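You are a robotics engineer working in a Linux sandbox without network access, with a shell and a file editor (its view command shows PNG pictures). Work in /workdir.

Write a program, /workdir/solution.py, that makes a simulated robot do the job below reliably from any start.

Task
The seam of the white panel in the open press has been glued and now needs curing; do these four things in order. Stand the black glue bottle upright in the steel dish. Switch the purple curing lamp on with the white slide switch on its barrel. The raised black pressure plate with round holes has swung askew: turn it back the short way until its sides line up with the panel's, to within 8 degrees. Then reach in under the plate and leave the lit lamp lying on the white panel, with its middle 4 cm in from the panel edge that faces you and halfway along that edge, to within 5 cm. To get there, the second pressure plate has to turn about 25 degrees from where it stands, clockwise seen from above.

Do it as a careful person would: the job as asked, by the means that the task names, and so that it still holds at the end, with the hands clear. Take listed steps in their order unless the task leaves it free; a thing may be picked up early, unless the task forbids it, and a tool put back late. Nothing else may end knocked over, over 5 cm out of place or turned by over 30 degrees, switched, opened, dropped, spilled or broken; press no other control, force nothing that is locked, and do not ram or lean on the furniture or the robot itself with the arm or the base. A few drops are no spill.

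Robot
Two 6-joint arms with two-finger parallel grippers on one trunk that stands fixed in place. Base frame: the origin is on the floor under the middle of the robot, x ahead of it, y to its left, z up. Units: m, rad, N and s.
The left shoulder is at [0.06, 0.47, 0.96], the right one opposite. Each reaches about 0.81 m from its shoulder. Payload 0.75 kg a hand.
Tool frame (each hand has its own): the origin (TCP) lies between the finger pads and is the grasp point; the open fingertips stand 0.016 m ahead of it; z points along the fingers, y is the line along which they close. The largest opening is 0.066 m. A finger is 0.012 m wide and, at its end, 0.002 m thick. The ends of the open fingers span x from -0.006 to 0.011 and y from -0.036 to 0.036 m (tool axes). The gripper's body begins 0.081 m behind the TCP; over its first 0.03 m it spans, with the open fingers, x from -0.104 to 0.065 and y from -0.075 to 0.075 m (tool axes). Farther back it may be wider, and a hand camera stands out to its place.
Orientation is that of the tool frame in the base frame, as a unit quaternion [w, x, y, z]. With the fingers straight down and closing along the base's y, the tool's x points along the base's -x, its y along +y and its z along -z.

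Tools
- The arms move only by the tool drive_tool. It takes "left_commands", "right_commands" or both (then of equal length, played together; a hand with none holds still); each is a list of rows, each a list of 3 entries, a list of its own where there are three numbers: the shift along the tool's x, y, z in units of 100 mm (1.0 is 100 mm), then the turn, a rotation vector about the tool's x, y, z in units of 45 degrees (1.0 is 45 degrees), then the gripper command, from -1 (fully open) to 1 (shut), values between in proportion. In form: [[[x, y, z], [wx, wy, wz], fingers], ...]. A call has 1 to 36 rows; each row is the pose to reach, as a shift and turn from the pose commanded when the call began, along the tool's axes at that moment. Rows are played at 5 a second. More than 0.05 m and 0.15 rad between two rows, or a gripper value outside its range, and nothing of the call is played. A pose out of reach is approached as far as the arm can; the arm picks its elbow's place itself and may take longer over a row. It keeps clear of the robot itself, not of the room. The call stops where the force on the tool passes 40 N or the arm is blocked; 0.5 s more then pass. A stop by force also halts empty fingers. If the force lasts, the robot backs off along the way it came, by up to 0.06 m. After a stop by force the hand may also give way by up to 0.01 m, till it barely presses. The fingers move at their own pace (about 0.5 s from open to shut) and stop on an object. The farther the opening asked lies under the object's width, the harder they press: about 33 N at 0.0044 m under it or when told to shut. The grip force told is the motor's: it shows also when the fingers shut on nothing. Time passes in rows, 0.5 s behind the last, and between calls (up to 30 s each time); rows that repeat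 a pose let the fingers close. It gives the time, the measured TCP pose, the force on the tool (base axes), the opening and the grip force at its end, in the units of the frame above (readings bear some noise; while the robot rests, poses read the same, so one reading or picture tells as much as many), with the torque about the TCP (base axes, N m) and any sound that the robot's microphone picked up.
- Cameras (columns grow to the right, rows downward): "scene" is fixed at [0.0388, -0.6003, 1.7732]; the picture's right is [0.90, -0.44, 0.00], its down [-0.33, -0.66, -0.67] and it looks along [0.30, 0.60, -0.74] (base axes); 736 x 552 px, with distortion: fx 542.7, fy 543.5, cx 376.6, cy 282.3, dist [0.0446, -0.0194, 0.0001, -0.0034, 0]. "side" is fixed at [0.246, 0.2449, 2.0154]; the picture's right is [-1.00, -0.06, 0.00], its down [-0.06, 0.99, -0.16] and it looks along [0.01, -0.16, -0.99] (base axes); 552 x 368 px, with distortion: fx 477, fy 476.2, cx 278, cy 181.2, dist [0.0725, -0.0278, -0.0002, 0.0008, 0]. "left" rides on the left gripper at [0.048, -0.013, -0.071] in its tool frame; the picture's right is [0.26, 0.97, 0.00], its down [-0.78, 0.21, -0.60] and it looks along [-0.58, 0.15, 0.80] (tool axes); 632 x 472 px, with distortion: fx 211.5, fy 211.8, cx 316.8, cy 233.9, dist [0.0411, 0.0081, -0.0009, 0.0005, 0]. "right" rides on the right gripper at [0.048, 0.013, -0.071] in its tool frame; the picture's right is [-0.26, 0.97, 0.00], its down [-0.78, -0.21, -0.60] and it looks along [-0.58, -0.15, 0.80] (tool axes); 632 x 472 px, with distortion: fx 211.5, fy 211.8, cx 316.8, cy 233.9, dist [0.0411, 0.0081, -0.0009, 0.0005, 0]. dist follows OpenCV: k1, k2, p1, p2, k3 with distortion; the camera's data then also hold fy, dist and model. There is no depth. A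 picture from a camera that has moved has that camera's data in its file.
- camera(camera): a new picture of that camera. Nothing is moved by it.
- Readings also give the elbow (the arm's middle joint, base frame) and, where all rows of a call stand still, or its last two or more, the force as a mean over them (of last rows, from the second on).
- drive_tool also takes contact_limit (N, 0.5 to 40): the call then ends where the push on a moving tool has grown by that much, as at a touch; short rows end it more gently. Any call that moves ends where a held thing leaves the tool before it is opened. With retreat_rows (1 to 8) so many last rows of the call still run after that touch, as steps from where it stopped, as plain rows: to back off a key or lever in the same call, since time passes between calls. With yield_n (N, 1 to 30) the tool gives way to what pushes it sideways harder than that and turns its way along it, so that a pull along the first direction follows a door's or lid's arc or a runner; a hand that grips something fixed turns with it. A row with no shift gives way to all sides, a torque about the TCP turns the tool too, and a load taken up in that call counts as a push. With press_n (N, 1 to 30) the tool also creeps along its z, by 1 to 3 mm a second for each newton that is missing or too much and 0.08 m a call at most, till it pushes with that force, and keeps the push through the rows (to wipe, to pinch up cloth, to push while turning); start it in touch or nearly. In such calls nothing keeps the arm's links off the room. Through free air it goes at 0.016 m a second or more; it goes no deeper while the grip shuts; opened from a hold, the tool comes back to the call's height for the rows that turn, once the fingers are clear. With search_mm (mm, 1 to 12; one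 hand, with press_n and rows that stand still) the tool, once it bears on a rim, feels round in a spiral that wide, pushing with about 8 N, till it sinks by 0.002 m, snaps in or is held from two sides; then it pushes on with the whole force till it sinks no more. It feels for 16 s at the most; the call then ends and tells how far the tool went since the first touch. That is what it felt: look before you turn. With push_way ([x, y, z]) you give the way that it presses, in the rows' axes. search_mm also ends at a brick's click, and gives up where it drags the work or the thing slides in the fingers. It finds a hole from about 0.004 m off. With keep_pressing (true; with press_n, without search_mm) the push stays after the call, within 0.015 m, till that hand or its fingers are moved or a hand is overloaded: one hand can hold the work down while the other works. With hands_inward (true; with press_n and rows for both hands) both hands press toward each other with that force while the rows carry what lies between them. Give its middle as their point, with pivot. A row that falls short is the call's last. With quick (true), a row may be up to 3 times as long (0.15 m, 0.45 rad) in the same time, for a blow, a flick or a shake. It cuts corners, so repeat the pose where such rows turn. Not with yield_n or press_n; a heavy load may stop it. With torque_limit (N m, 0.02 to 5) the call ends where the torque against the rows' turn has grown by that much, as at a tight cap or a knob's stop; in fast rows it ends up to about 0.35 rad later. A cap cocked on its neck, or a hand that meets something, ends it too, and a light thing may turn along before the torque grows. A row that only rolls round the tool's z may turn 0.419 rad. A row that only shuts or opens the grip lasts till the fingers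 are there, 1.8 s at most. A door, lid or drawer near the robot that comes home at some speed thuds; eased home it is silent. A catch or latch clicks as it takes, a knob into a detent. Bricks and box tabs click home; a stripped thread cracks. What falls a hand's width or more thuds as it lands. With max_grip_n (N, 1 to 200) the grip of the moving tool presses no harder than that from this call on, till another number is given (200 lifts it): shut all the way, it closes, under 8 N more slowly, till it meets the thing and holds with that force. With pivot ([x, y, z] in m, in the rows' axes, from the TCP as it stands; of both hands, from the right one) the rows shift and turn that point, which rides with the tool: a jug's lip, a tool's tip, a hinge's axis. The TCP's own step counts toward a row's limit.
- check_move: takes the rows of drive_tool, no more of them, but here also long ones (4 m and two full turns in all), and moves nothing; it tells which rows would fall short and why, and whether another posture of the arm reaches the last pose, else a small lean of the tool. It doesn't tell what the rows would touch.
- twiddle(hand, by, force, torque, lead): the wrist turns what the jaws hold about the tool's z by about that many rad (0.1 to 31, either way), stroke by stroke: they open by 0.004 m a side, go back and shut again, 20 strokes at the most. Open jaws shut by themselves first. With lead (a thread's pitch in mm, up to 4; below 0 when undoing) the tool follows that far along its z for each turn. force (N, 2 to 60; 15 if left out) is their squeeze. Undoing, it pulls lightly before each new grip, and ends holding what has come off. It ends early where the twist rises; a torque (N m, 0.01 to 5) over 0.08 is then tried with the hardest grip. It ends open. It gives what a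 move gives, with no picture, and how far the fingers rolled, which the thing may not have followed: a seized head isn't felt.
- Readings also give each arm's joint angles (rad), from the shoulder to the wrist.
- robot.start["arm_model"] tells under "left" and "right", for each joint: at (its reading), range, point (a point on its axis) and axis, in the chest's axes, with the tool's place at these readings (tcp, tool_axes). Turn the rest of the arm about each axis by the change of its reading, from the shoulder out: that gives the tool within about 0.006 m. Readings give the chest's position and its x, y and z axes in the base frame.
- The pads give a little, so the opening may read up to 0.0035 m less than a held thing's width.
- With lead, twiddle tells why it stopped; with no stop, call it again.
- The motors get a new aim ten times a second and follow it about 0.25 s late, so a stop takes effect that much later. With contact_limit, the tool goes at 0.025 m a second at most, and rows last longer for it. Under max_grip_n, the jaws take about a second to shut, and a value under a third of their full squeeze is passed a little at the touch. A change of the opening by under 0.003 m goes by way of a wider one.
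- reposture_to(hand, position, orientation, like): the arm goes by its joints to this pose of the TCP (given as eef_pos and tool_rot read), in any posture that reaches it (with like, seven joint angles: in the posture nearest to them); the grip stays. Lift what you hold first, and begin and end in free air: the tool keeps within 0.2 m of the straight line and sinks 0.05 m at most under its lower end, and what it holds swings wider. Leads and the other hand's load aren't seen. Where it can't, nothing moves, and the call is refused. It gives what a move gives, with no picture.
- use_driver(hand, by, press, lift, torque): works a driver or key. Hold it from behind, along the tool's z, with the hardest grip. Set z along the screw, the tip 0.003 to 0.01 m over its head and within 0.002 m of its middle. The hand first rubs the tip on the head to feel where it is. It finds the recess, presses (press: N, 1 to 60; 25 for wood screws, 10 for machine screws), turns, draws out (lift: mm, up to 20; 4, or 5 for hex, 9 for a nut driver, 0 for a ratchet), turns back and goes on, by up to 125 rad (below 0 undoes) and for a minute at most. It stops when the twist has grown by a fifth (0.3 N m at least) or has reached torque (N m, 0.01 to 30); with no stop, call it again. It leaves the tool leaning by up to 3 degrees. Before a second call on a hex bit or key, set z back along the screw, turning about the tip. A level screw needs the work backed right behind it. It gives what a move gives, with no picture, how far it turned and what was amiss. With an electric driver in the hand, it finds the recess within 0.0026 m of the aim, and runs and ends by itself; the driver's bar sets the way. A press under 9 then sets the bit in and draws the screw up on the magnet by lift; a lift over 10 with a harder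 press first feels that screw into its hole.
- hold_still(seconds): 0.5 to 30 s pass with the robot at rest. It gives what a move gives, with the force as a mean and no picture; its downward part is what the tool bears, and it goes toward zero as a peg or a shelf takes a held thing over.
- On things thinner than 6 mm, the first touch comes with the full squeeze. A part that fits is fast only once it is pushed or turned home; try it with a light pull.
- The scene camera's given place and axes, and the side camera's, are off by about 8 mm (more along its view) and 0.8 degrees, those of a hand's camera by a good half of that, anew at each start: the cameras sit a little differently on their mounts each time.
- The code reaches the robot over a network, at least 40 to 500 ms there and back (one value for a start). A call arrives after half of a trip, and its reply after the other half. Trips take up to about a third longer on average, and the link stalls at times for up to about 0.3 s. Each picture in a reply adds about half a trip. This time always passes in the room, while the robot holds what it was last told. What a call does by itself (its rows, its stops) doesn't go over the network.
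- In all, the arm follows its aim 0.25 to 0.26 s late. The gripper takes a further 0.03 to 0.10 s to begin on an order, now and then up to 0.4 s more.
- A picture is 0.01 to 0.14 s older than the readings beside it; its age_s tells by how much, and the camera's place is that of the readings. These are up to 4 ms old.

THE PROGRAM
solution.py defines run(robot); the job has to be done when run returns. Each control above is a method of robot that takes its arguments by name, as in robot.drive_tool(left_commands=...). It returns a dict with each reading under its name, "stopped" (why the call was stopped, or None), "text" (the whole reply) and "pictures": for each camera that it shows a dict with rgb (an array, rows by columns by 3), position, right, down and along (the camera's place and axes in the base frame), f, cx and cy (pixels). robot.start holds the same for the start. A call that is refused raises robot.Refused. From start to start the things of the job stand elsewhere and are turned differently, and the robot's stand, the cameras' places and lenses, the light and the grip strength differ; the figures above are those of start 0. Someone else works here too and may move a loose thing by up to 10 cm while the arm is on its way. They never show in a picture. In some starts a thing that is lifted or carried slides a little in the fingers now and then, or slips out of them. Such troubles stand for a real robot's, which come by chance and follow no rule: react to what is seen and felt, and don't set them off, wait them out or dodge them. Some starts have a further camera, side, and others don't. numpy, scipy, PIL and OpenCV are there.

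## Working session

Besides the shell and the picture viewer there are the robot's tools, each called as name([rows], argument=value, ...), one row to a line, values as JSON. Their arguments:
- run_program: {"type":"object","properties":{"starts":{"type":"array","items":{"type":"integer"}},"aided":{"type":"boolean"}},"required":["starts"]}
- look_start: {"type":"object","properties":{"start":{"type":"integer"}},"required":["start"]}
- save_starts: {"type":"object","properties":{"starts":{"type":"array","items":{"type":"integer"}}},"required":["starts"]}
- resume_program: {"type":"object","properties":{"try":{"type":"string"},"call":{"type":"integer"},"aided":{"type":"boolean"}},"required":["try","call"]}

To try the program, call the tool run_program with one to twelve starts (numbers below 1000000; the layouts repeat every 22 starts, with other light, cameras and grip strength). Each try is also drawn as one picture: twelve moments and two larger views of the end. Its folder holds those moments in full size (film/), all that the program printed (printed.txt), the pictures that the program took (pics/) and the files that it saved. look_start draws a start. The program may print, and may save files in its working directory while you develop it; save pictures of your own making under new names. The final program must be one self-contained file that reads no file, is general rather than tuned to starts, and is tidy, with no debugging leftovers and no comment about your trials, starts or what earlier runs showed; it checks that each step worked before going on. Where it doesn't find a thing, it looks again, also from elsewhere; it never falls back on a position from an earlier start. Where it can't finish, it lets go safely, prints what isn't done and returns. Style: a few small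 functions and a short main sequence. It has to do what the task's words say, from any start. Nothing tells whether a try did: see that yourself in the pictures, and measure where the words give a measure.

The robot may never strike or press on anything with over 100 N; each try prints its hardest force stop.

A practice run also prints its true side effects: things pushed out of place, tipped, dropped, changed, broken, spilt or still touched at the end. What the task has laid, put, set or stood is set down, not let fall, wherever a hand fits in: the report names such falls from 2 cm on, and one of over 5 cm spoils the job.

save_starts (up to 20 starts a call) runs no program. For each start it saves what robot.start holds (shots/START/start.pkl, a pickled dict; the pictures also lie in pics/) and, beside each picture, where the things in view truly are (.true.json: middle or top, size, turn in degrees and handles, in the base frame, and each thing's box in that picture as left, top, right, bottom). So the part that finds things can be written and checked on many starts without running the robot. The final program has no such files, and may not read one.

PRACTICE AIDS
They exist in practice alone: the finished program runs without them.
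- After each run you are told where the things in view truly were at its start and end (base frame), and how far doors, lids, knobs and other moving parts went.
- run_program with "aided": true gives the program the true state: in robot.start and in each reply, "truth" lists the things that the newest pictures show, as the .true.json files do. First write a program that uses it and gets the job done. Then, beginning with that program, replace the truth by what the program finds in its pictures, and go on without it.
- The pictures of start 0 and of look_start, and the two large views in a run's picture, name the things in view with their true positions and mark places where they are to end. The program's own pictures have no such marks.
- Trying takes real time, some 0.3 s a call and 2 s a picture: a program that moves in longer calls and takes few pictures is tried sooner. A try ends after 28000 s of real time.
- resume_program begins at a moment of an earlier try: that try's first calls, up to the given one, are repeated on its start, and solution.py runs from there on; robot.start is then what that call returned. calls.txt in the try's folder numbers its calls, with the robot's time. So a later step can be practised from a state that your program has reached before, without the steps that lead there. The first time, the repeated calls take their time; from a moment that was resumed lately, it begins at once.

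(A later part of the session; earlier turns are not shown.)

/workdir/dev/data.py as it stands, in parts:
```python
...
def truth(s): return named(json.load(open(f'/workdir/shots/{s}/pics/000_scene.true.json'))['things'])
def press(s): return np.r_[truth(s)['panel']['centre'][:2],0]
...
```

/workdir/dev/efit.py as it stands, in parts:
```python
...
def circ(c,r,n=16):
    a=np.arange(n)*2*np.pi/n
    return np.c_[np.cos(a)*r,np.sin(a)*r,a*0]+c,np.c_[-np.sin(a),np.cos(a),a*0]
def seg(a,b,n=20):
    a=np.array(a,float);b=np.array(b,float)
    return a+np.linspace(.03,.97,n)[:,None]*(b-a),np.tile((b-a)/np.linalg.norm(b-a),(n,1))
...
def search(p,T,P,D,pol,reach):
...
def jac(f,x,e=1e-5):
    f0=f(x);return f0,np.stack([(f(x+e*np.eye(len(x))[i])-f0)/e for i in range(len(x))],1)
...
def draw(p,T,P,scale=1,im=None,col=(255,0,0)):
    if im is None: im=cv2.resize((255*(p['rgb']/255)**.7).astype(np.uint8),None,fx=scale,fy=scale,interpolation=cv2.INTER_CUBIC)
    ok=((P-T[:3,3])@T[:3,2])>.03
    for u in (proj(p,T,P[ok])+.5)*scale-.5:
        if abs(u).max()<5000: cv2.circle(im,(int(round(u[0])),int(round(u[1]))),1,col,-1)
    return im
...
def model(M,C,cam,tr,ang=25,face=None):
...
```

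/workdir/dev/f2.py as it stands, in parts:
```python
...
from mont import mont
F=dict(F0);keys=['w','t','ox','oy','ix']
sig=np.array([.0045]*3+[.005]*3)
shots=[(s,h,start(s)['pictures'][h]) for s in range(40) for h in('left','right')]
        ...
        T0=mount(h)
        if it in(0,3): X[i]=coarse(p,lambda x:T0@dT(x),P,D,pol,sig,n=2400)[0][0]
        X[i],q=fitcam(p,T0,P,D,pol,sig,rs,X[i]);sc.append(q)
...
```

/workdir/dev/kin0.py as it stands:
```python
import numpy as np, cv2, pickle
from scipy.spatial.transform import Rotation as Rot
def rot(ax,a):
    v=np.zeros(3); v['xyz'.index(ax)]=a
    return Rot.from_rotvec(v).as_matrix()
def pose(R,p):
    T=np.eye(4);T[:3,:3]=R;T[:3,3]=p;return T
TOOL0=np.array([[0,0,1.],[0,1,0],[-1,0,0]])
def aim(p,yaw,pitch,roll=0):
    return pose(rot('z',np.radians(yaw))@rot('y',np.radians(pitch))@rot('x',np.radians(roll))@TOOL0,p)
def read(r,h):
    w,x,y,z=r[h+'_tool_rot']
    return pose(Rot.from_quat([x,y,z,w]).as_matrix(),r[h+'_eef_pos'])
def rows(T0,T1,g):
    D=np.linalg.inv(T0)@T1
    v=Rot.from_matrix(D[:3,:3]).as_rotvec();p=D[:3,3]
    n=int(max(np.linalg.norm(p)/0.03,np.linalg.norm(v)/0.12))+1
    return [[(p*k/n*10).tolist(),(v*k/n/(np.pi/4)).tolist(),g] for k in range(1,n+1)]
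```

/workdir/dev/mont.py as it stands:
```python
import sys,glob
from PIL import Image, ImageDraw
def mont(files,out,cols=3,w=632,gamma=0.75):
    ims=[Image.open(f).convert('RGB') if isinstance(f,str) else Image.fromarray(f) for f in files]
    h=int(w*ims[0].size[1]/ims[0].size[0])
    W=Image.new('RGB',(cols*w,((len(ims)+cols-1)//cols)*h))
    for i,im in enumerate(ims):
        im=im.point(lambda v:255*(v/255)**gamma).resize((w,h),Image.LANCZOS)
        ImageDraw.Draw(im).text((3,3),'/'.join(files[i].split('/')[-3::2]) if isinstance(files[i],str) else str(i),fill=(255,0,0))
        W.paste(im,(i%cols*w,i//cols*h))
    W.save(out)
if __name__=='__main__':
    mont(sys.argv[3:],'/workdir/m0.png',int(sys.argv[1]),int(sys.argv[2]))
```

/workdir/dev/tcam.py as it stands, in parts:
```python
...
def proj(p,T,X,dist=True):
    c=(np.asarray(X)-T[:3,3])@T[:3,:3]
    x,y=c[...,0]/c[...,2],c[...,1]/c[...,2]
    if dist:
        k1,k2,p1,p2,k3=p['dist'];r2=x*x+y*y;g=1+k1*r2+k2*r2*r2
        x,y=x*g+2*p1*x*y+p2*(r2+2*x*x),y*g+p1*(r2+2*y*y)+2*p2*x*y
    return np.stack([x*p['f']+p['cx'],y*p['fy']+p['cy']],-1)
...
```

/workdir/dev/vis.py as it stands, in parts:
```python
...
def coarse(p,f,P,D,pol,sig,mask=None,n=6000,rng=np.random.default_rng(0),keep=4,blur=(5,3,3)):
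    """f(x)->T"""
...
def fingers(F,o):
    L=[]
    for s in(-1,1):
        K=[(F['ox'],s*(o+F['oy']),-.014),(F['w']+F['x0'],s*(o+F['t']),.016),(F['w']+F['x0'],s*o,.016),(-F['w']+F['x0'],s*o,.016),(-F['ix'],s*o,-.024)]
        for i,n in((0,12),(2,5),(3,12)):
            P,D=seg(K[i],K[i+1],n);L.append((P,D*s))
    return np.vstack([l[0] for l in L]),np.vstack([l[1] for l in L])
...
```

View /workdir/m0.png

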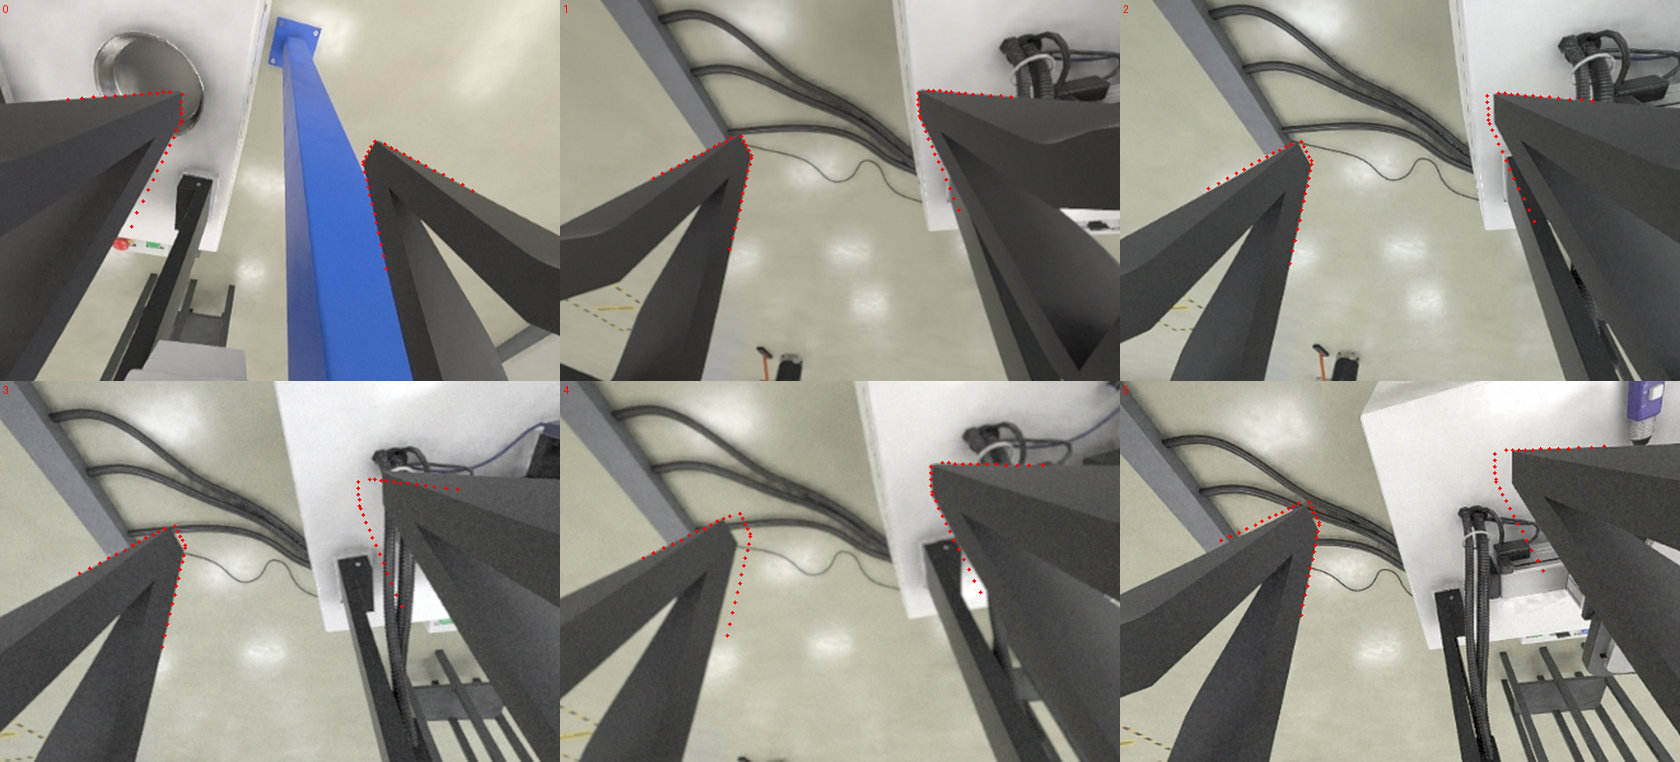

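```bash
cd /workdir/dev; sed -i "s/sig=np.array(\[.0045\]\*3+\[.005\]\*3)/sig=np.array([.005,.005,.012]+[.005]*3)/; s/keys=\['w','t','ox','oy','ix'\]/keys=['w','t','ox','oy','ix','x0']/; s/if it in(0,3)/if it in(0,2,4)/; s/n=2400/n=12000/" f2.py; sed -i "s/^F=dict(F0)/F=dict(w=.0047,t=.003,ox=.0112,oy=.0148,ix=.0131,x0=0.)/" f2.py; cat >> f2.py <<'E'
X=np.array(X);print(np.percentile(X,[0,5,50,95,100],axis=0).round(4)); print(np.sort(sc).round())
E
time python3 f2.py
```

```text
42.0 28.0
40.0 13.0
42.0 24.0
41.0 24.0
39.0 23.0
40.0 25.0
40.0 26.0
37.0 21.0
38.0 20.0
38.0 21.0
{'w': 0.0049, 't': 0.0017, 'ox': 0.0144, 'oy': 0.0144, 'ix': 0.01, 'x0': 0.0034}
[0.0024 0.0026 0.0051 0.0006 0.0007 0.0019] [-0.0001  0.0001  0.0005  0.      0.0001  0.0003]
[0.0001 0.0005 0.0002] [-0.0006 -0.0009  0.0005] [0.0094 0.0063 0.0143] [[-0.0025  0.0008  0.0053]
 [-0.0005  0.0018 -0.0032]]
[[-0.0058 -0.0072 -0.0111 -0.0011 -0.0012 -0.0031]
 [-0.004  -0.0034 -0.0071 -0.0009 -0.001  -0.0023]
 [-0.0001 -0.0003  0.0006 -0.0001 -0.      0.0001]
 [ 0.0039  0.0045  0.0098  0.0012  0.0012  0.0034]
 [ 0.0048  0.0059  0.0151  0.0017  0.0014  0.0052]]
[21. 24. 24. 25. 25. 26. 28. 29. 29. 30. 31. 31. 31. 33. 33. 34. 34. 34.
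 34. 34. 35. 35. 35. 35. 35. 35. 35. 35. 35. 36. 36. 36. 37. 37. 37. 37.
 37. 37. 37. 38. 38. 38. 38. 38. 38. 38. 39. 39. 40. 40. 41. 41. 41. 41.
 41. 41. 41. 41. 42. 42. 42. 42. 43. 43. 44. 44. 45. 45. 45. 45. 46. 46.
 46. 46. 46. 47. 48. 48. 48. 48.]
real	0m21.006s
user	0m35.341s
sys	0m1.363s
```

View /workdir/m0.png

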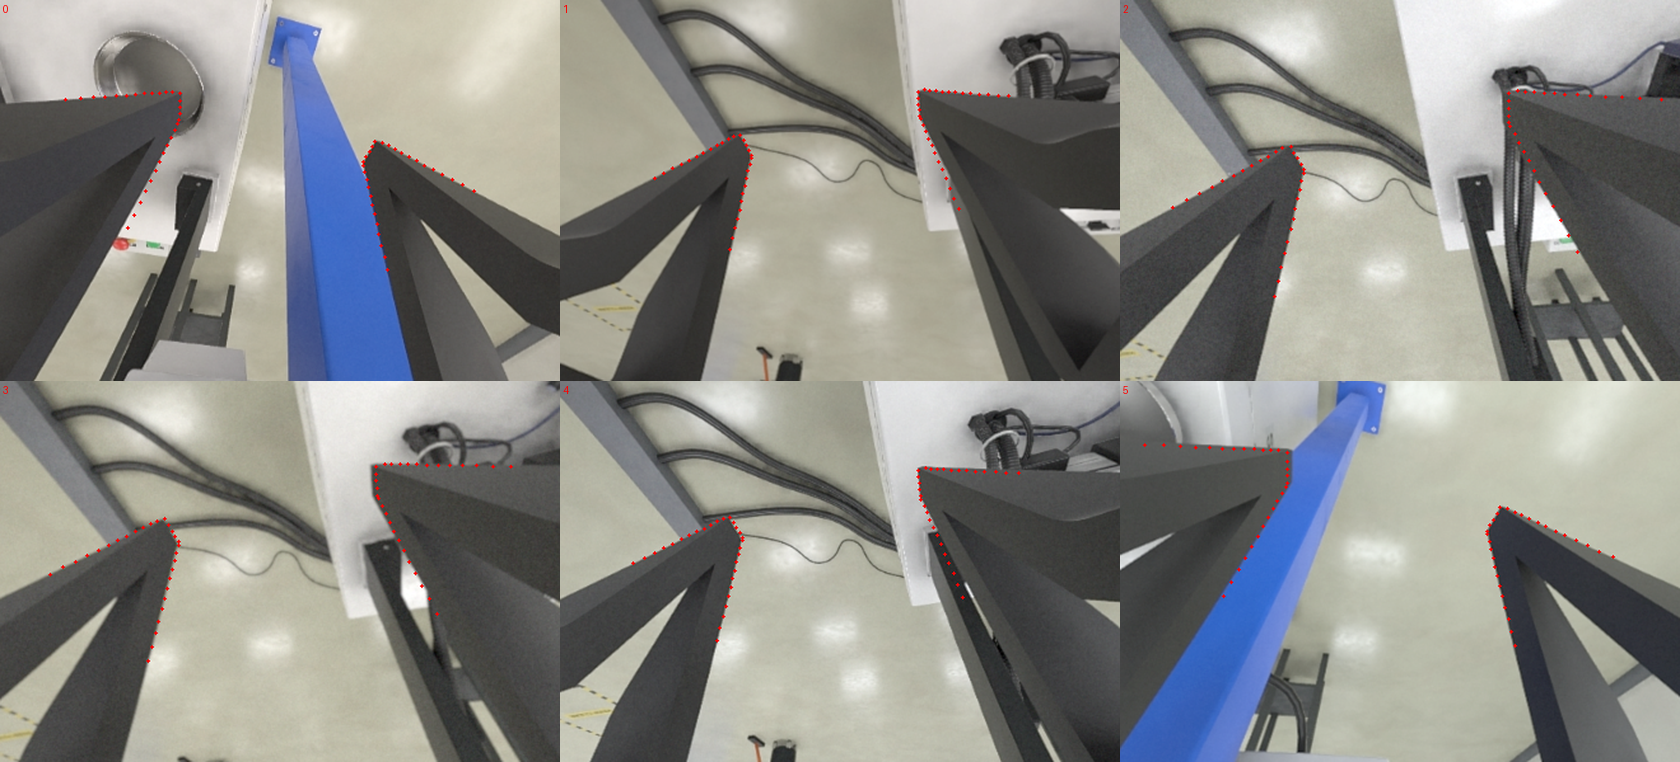

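```bash
cd /workdir/dev; sed -i "s/(-F\['ix'\],s\*o,-.024)/(-F['ix'],s*(o+F['iy']),-.024)/" vis.py; sed -i "s/'ix','x0'\]/'ix','x0','iy']/; s/^F=dict(.*/F=dict(w=.0049,t=.0017,ox=.0144,oy=.0144,ix=.01,x0=0.0034,iy=.002)/; s/sig=np.array(\[.005,.005,.012\]/sig=np.array([.004,.004,.008]/" f2.py; python3 f2.py | tail -16
cat > h1.py <<'E'
from vis import *
from mont import mont
M,_=pickle.load(open('ba.pkl','rb'));F,MT=pickle.load(open('fing.pkl','rb'))
def revolve(c,prof,cam,n=3):
    v=cam-c;v[2]=0;d=np.linalg.norm(v);v/=d;w=np.cross([0,0,1.],v);L=[]
    for (r0,z0),(r1,z1) in prof:
      for s in(-1,1):
        k=r0/d;e=v*k+s*w*np.sqrt(1-k*k)
        P,D=seg(c+e*r0+[0,0,z0],c+e*r1+[0,0,z1],n);L.append((P,D*s,0))
    return L
def objects(tr,cam):
    L=[]
    c=np.r_[tr['bottle']['centre'][:2],.8]
    L+=revolve(c,[((.023,.003),(.023,.075))],cam,10)+revolve(c,[((.014,.11),(.014,.125))],cam,3)
    c=np.r_[tr['dish']['centre'][:2],.842];L.append((*circ(c,.074,30),0))
    R=rot('z',np.radians(tr['lamp']['yaw']));c=np.array(tr['lamp']['centre'])
    v=R.T@(cam-c)
    for s in(-1,1):
        P,D=seg([-.079,s*.013,.013 if s*v[1]<.013 else -.013],[.041,s*.013,.013 if s*v[1]<.013 else -.013],10);L.append((P@R.T+c,-s*D@R.T,-1))
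    return np.vstack([l[0] for l in L]),np.vstack([l[1] for l in L]),np.concatenate([np.full(len(l[0]),l[2]) for l in L])
def fmask(p,Tm,o):
    m=np.ones(p['rgb'].shape[:2],np.uint8)
    for s in(-1,1):
        K=np.array([(.03,s*(o+.03),-.045),(.0085,s*(o+.002),.016),(-.002,s*o,.016),(-.017,s*(o+.003),-.06),(-.015,s*(o+.03),-.06)])
        cv2.fillConvexPoly(m,cv2.convexHull(proj(p,Tm,K,False).astype(np.int32)),0)
    return cv2.erode(m,np.ones((9,9)))
def handfit(p,Tt,Tm,o,C,tr,ang=25,x0=None):
    cam=(Tt@Tm)[:3,3]
    A=model(M,C,cam,None,ang);B=objects(tr,cam)
    P,D,pol=[np.concatenate([a,b]) for a,b in zip(A,B)]
    m=fmask(p,Tm,o);sig=np.array([.008]*3+[.04]*3)
    def vis(T,mg):
        u=proj(p,T,P);z=((P-T[:3,3])@T[:3,2])/np.linalg.norm(P-T[:3,3],axis=1)
        ok=(z>.45)&(u>0).all(1)&(u[:,0]<631)&(u[:,1]<471);ui=np.clip(np.nan_to_num(u),0,[631,471]).astype(int)
        return ok&((m[ui[:,1],ui[:,0]]>0)|mg)
    k=vis(Tt@Tm,True)
    xs,sc=coarse(p,lambda x:Tt@dT(x)@Tm,P[k],D[k],pol[k],sig,m,n=12000,keep=40,blur=(5,3,2,2))
    best=(-1,)
    for x in xs[::10]:
        for r in (8,8,6,6,4,4,3,3,2,2):
            k=vis(Tt@dT(x)@Tm,False)
            n,tg,w=search(p,Tt@dT(x)@Tm,P[k],D[k],pol[k],r)
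            e,J=jac(lambda x:(proj(p,Tt@dT(x)@Tm,P[k])*n).sum(1)-tg,x)
            W=w/(1+(e/(r/4))**2)**2/(r/2)**2
            H=J.T@(W[:,None]*J)+np.diag(1/sig**2)
            x=x-np.linalg.solve(H,J.T@(W*e)+x/sig**2)
        q=(w*(abs(e)<1)).sum()
        if q>best[0]: best=(q,x,P[k],H)
    return best
if __name__=='__main__':
    L=pickle.load(open('../runs/003_start0/log.pkl','rb'));ims=[];out=[]
    for h,T,r,c in L:
        p=c['pictures'][h];Tt=read(r,h)
        q,x,P,H=handfit(p,Tt,MT[0,h],r[h+'_opening']/2,press(0),truth(0))
        print(h,round(q),len(P),(Tt[:3,:3]@x[:3]*1000).round(1),np.degrees(x[3:]).round(1),np.sqrt(np.diag(np.linalg.inv(H)))[:3].round(4),r[h+'_joint angles'])
        ims.append(draw(p,Tt@dT(x)@MT[0,h],P));out.append((p,Tt@dT(x)@MT[0,h]))
    pickle.dump(out,open('h1.pkl','wb'))
    mont([ims[i] for i in (0,1,2,3,8,10)],'../m0.png',3,632,1)
E
python3 h1.py
```

```text
left 136 519 [-0.3  4.5 -2.4] [1.7 1.7 0.4] [0.0008 0.0016 0.0008] [0.705, -0.71, 0.0, 1.986, 0.014, 1.614, -0.072]
left 129 553 [-1.2  7.7 -6.1] [ 1.   1.4 -0. ] [0.0009 0.0006 0.0006] [0.951, -0.522, 0.0, 2.026, -0.009, 1.288, -0.002]
left 172 471 [ 4.1  6.9 -5.6] [-0.4  2.5 -1. ] [0.0004 0.0005 0.0004] [1.082, -0.461, 0.0, 2.4, -0.14, 0.597, 0.216]
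left 88 379 [1.8 0.1 3.9] [ 1.7  1.5 -1.3] [0.0006 0.0003 0.0007] [0.475, -0.265, 0.0, 2.367, 0.527, 0.55, -0.881]
left 168 389 [ 1.8 -0.8  2.5] [ 1.8 -1.1 -1.1] [0.0005 0.0005 0.0005] [0.215, -0.349, 0.0, 2.382, 0.984, 0.663, -1.422]
left 113 313 [ 8.1 10.2 -6. ] [-1.1  2.6 -0.6] [0.0003 0.0006 0.0003] [1.297, 0.016, 0.0, 1.927, -0.321, 0.749, 0.604]
left 66 114 [ 1.8  5.  -2.8] [1.9 2.2 0.4] [0.0042 0.0019 0.0035] [0.71, -0.707, 0.0, 1.998, 0.01, 1.604, -0.079]
right 131 400 [14.8 -3.6 -0. ] [ 7.1  0.2 -1.3] [0.0008 0.0009 0.0006] [0.674, -0.716, 0.0, 1.993, 0.023, 1.616, -0.103]
right 115 500 [13.7  0.3  0.7] [ 6.6 -0.2 -3.7] [0.0007 0.001  0.0005] [0.944, -0.515, 0.0, 2.028, -0.005, 1.29, -0.012]
right 73 441 [7.1 2.7 3.3] [ 2.8  0.4 -4.2] [0.0007 0.0023 0.0007] [0.859, -0.387, 0.0, 2.457, 0.11, 0.466, -0.19]
right 116 331 [ 1.2 15.2  4.4] [ 2.4 -4.5 -6.5] [0.0005 0.0007 0.0004] [1.326, 0.045, 0.0, 1.892, -0.417, 0.822, 0.848]
right 10 146 [0.7 7.7 7. ] [ 2.9 -0.5 -1. ] [0.0077 0.0015 0.0017] [1.019, 0.223, 0.0, 1.855, -0.195, 0.983, 1.108]
right 8 118 [ 1.4  4.5 12. ] [ 1.7 -3.2  0.6] [0.0077 0.001  0.0042] [1.018, 0.257, 0.0, 1.868, -0.197, 0.941, 1.124]
right 45 403 [-2.6 -7.8 -7.3] [1.3 5.9 6. ] [0.001  0.0023 0.0009] [1.304, -0.175, 0.0, 1.876, -0.264, 1.239, 0.843]Traceback (most recent call last):
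  File "/workdir/dev/f2.py", line 8, in <module>
    H=np.eye(len(keys))/.02**2;g=np.zeros(len(keys));sc=[]
                 ^^^^
NameError: name 'keys' is not defined
```

View /workdir/m0.png

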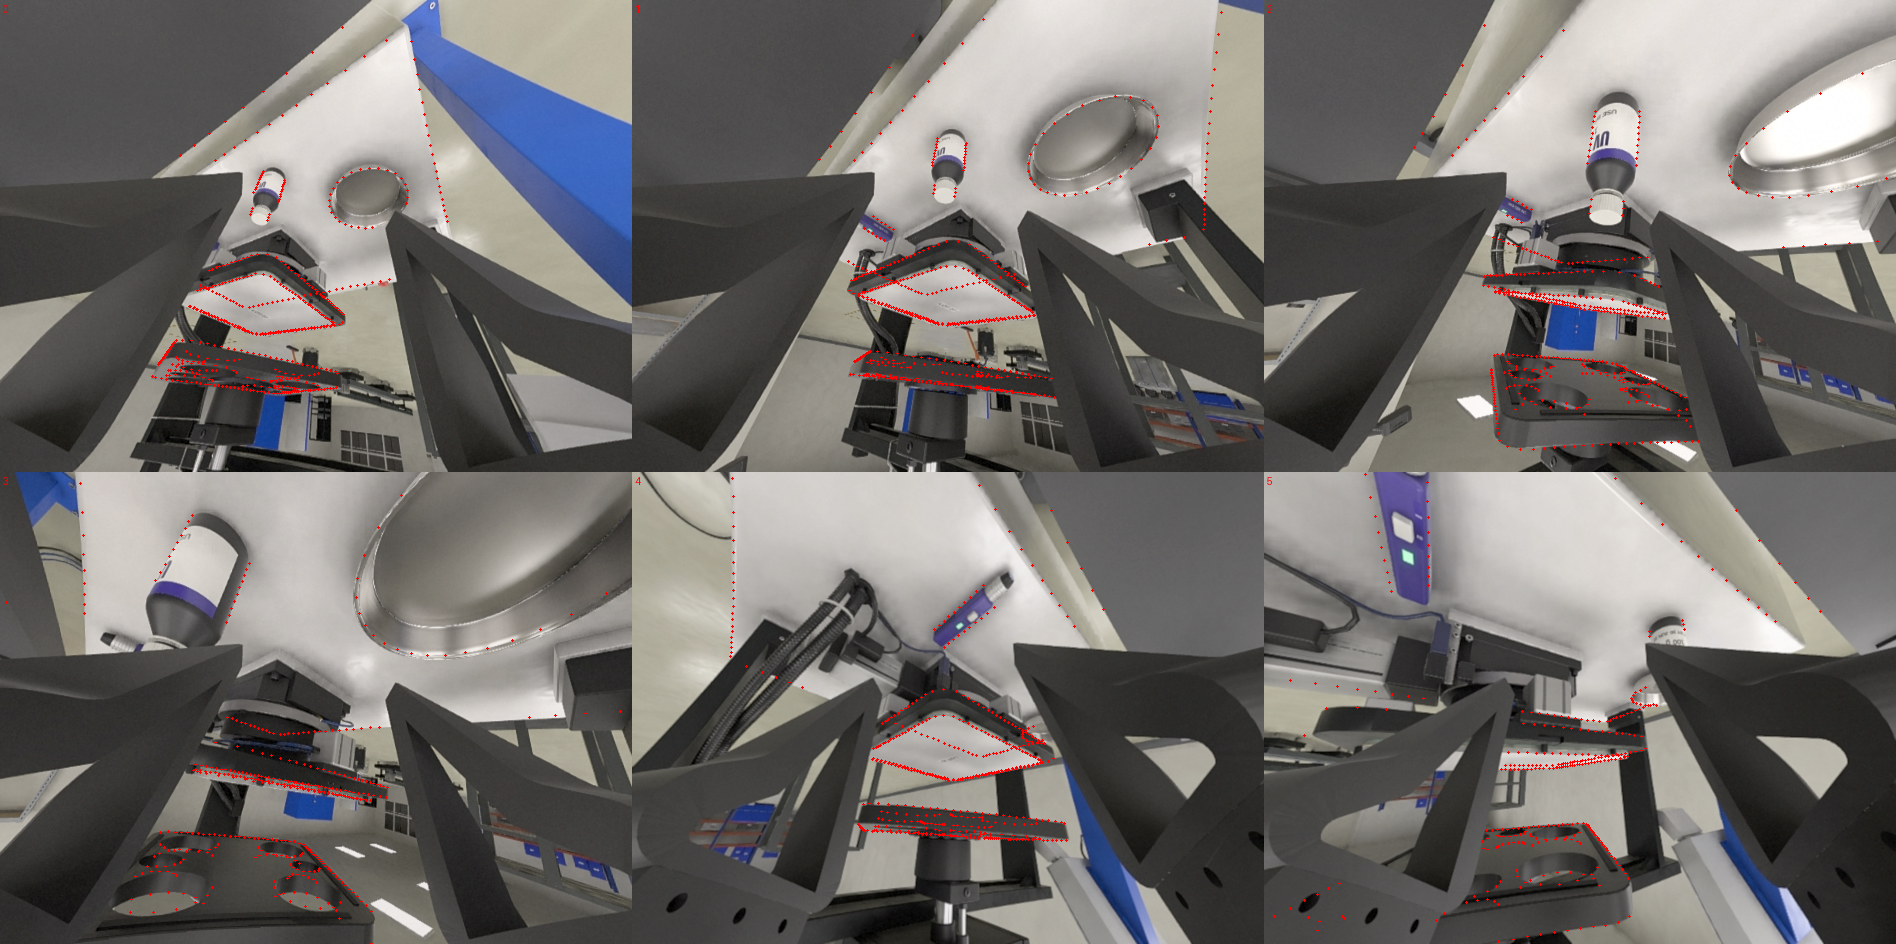

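```bash
cd /workdir/dev; sed -i "s/^F=dict(.*/F=dict(w=.0049,t=.0017,ox=.0144,oy=.0144,ix=.01,x0=0.0034,iy=.002);keys=list(F)/" f2.py; python3 f2.py | tail -14 | head -4
cat > kin1.py <<'E'
SIDE={'left':1,'right':-1}
LO=np.array([-3.05,-1.81,.04,-3.05,-1.83,-3.05]);HI=np.array([3.05,1.22,3.1,3.05,2.19,3.05])
UP=np.array([.05955,0,.3]);LU=np.linalg.norm(UP);AU=np.arctan2(UP[0],UP[2])
def joints(r,h):
    s=-SIDE[h];a=np.array(r[h+'_joint angles'])[[0,1,3,4,5,6]]
    return a*[s,1,1,s,1,s]
def like(q,h):
    s=-SIDE[h];a=q*[s,1,1,s,1,s];return [float(v) for v in np.insert(a,2,0)]
def fk(q,h):
    R=rot('z',q[0])@rot('y',q[1]);p=np.array([.06,.47*SIDE[h],.96])+R@UP
    R=R@rot('y',q[2]-np.pi/2);p=p+R[:,0]*.3
    R=R@rot('x',q[3])@rot('y',q[4])@rot('x',q[5])
    return pose(R@TOOL0,p+R[:,0]*.2)
def ik(T,h,flip=False):
    w=T[:3,3]-T[:3,2]*.2-[.06,.47*SIDE[h],.96]
    q0=np.arctan2(w[1],w[0]);r=np.hypot(w[0],w[1]);d=np.hypot(r,w[2])
    if d>LU+.3: return None
    a=np.arctan2(r,w[2])-np.arccos((LU**2+d*d-.09)/(2*LU*d))
    pitch=np.arctan2(LU*np.cos(a)-w[2],r-LU*np.sin(a))
    q1=a-AU;q2=pitch-q1+np.pi/2
    R=(rot('z',q0)@rot('y',pitch)).T@T[:3,:3]@TOOL0.T
    s=-1 if flip else 1
    q4=s*np.arccos(np.clip(R[0,0],-1,1));q3=np.arctan2(s*R[1,0],-s*R[2,0]);q5=np.arctan2(s*R[0,1],s*R[0,2])
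    return np.array([q0,q1,q2,q3,q4,q5])
def rel(T0,T,g):
    D=np.linalg.inv(T0)@T
    return [(D[:3,3]*10).tolist(),(Rot.from_matrix(D[:3,:3]).as_rotvec()/(np.pi/4)).tolist(),g]
E
cat kin0.py kin1.py > kin.py
python3 - <<'E'
from kin import *
L=pickle.load(open('../runs/003_start0/log.pkl','rb'))
for h,T,r,c in L[::2]:
    q=joints(r,h);D=np.linalg.inv(read(r,h))@fk(q,h)
    print((D[:3,3]*1000).round(1),np.degrees(Rot.from_matrix(D[:3,:3]).as_rotvec()).round(2),(ik(read(r,h),h)-q).round(3))
E
cat kin.py > ../solution.py; cat >> ../solution.py <<'E'
def run(robot):
    log=[]
    last=robot.start
    C=np.r_[[t for t in last['truth'] if 'panel' in t['name']][0]['centre'][:2],0]
    cmd={h:read(last,h) for h in('left','right')}
    def go(h,T,g=-1,pic=True):
        q0=ik(cmd[h],h);q1=ik(T,h)
        if q1 is None or (q1<LO).any() or (q1>HI).any() or q1[4]<.2: print('skip',q1);return
        n=int(abs(q1-q0).max()/.06)+2
        Ts=[fk(q0+(q1-q0)*k/n,h) for k in range(1,n+1)]
        for i in range(0,n,20):
            r=robot.drive_tool(**{h+'_commands':[rel(cmd[h],t,g) for t in Ts[i:i+20]]})
            cmd[h]=Ts[i:i+20][-1]
        print(h,(joints(r,h)-q1).round(3),q1.round(2),r['stopped'])
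        if pic: log.append((h,T,r,robot.camera(camera=h)))
    for h in SIDE:
        s=SIDE[h]
        def A(x,y,z,yaw,pitch,roll): return aim([C[0]+x,C[1]+s*y,z],-s*yaw,pitch,s*roll)
        go(h,aim([.17,s*.33,1.12],-s*50,80),pic=False)
        for a in [(-.32,.25,1.1,45,75,0),(-.3,.2,1.05,50,60,0),(-.3,.1,1.05,35,65,0),(-.3,.0,1.03,20,60,0),(-.26,.22,1.0,60,55,0),(-.3,.1,1.05,60,70,40),(-.28,.18,1.03,50,60,-30),
                  (-.3,.1,1.05,20,60,-90),(-.3,.1,1.08,20,35,-170),(-.27,.12,1.02,30,25,-175),(-.26,.2,1.0,30,20,-170),(-.28,0,1.02,30,35,-170),(-.3,.1,1.05,20,60,-90),(-.32,.25,1.1,45,75,0)]:
            go(h,A(*a))
    pickle.dump((robot.start,log),open('log.pkl','wb'))
E
```

```text
{'w': 0.0048, 't': 0.003, 'ox': 0.014, 'oy': 0.0159, 'ix': 0.016, 'x0': 0.0031, 'iy': 0.0039}
[0.0024 0.0026 0.0049 0.0009 0.0008 0.0026] [-0.0001  0.0001  0.      0.      0.0001 -0.    ]
[ 0.0004  0.0001 -0.0004] [-0.0004 -0.0006  0.0003] [0.0091 0.0062 0.0124] [[-0.0023  0.0005  0.0048]
 [-0.0004  0.0019 -0.0031]]
[-0.4  0.1  0.2] [-0.04  0.    0.01] [ 0.001 -0.001  0.    -0.001  0.001  0.001]
[0.2 0.2 0.3] [-0.09  0.04  0.03] [ 0.    -0.001 -0.    -0.003  0.     0.002]
[ 0.1 -0.1  0.2] [-0.02  0.05  0.02] [ 0.002 -0.    -0.    -0.002  0.002  0.002]
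[0.2 0.  0.3] [0.03 0.08 0.12] [-0.001 -0.    -0.001  0.001 -0.    -0.003]
[0.2 0.1 0.4] [-0.11  0.11  0.06] [ 0.001 -0.001 -0.001 -0.002 -0.     0.001]
[-0.2 -0.4  0.4] [0.01 0.01 0.03] [ 0.001 -0.    -0.    -0.     0.001  0.001]
[ 0.5 -0.   0.6] [-0.01  0.04 -0.24] [-0.    -0.001 -0.002 -0.001  0.002  0.004]
```

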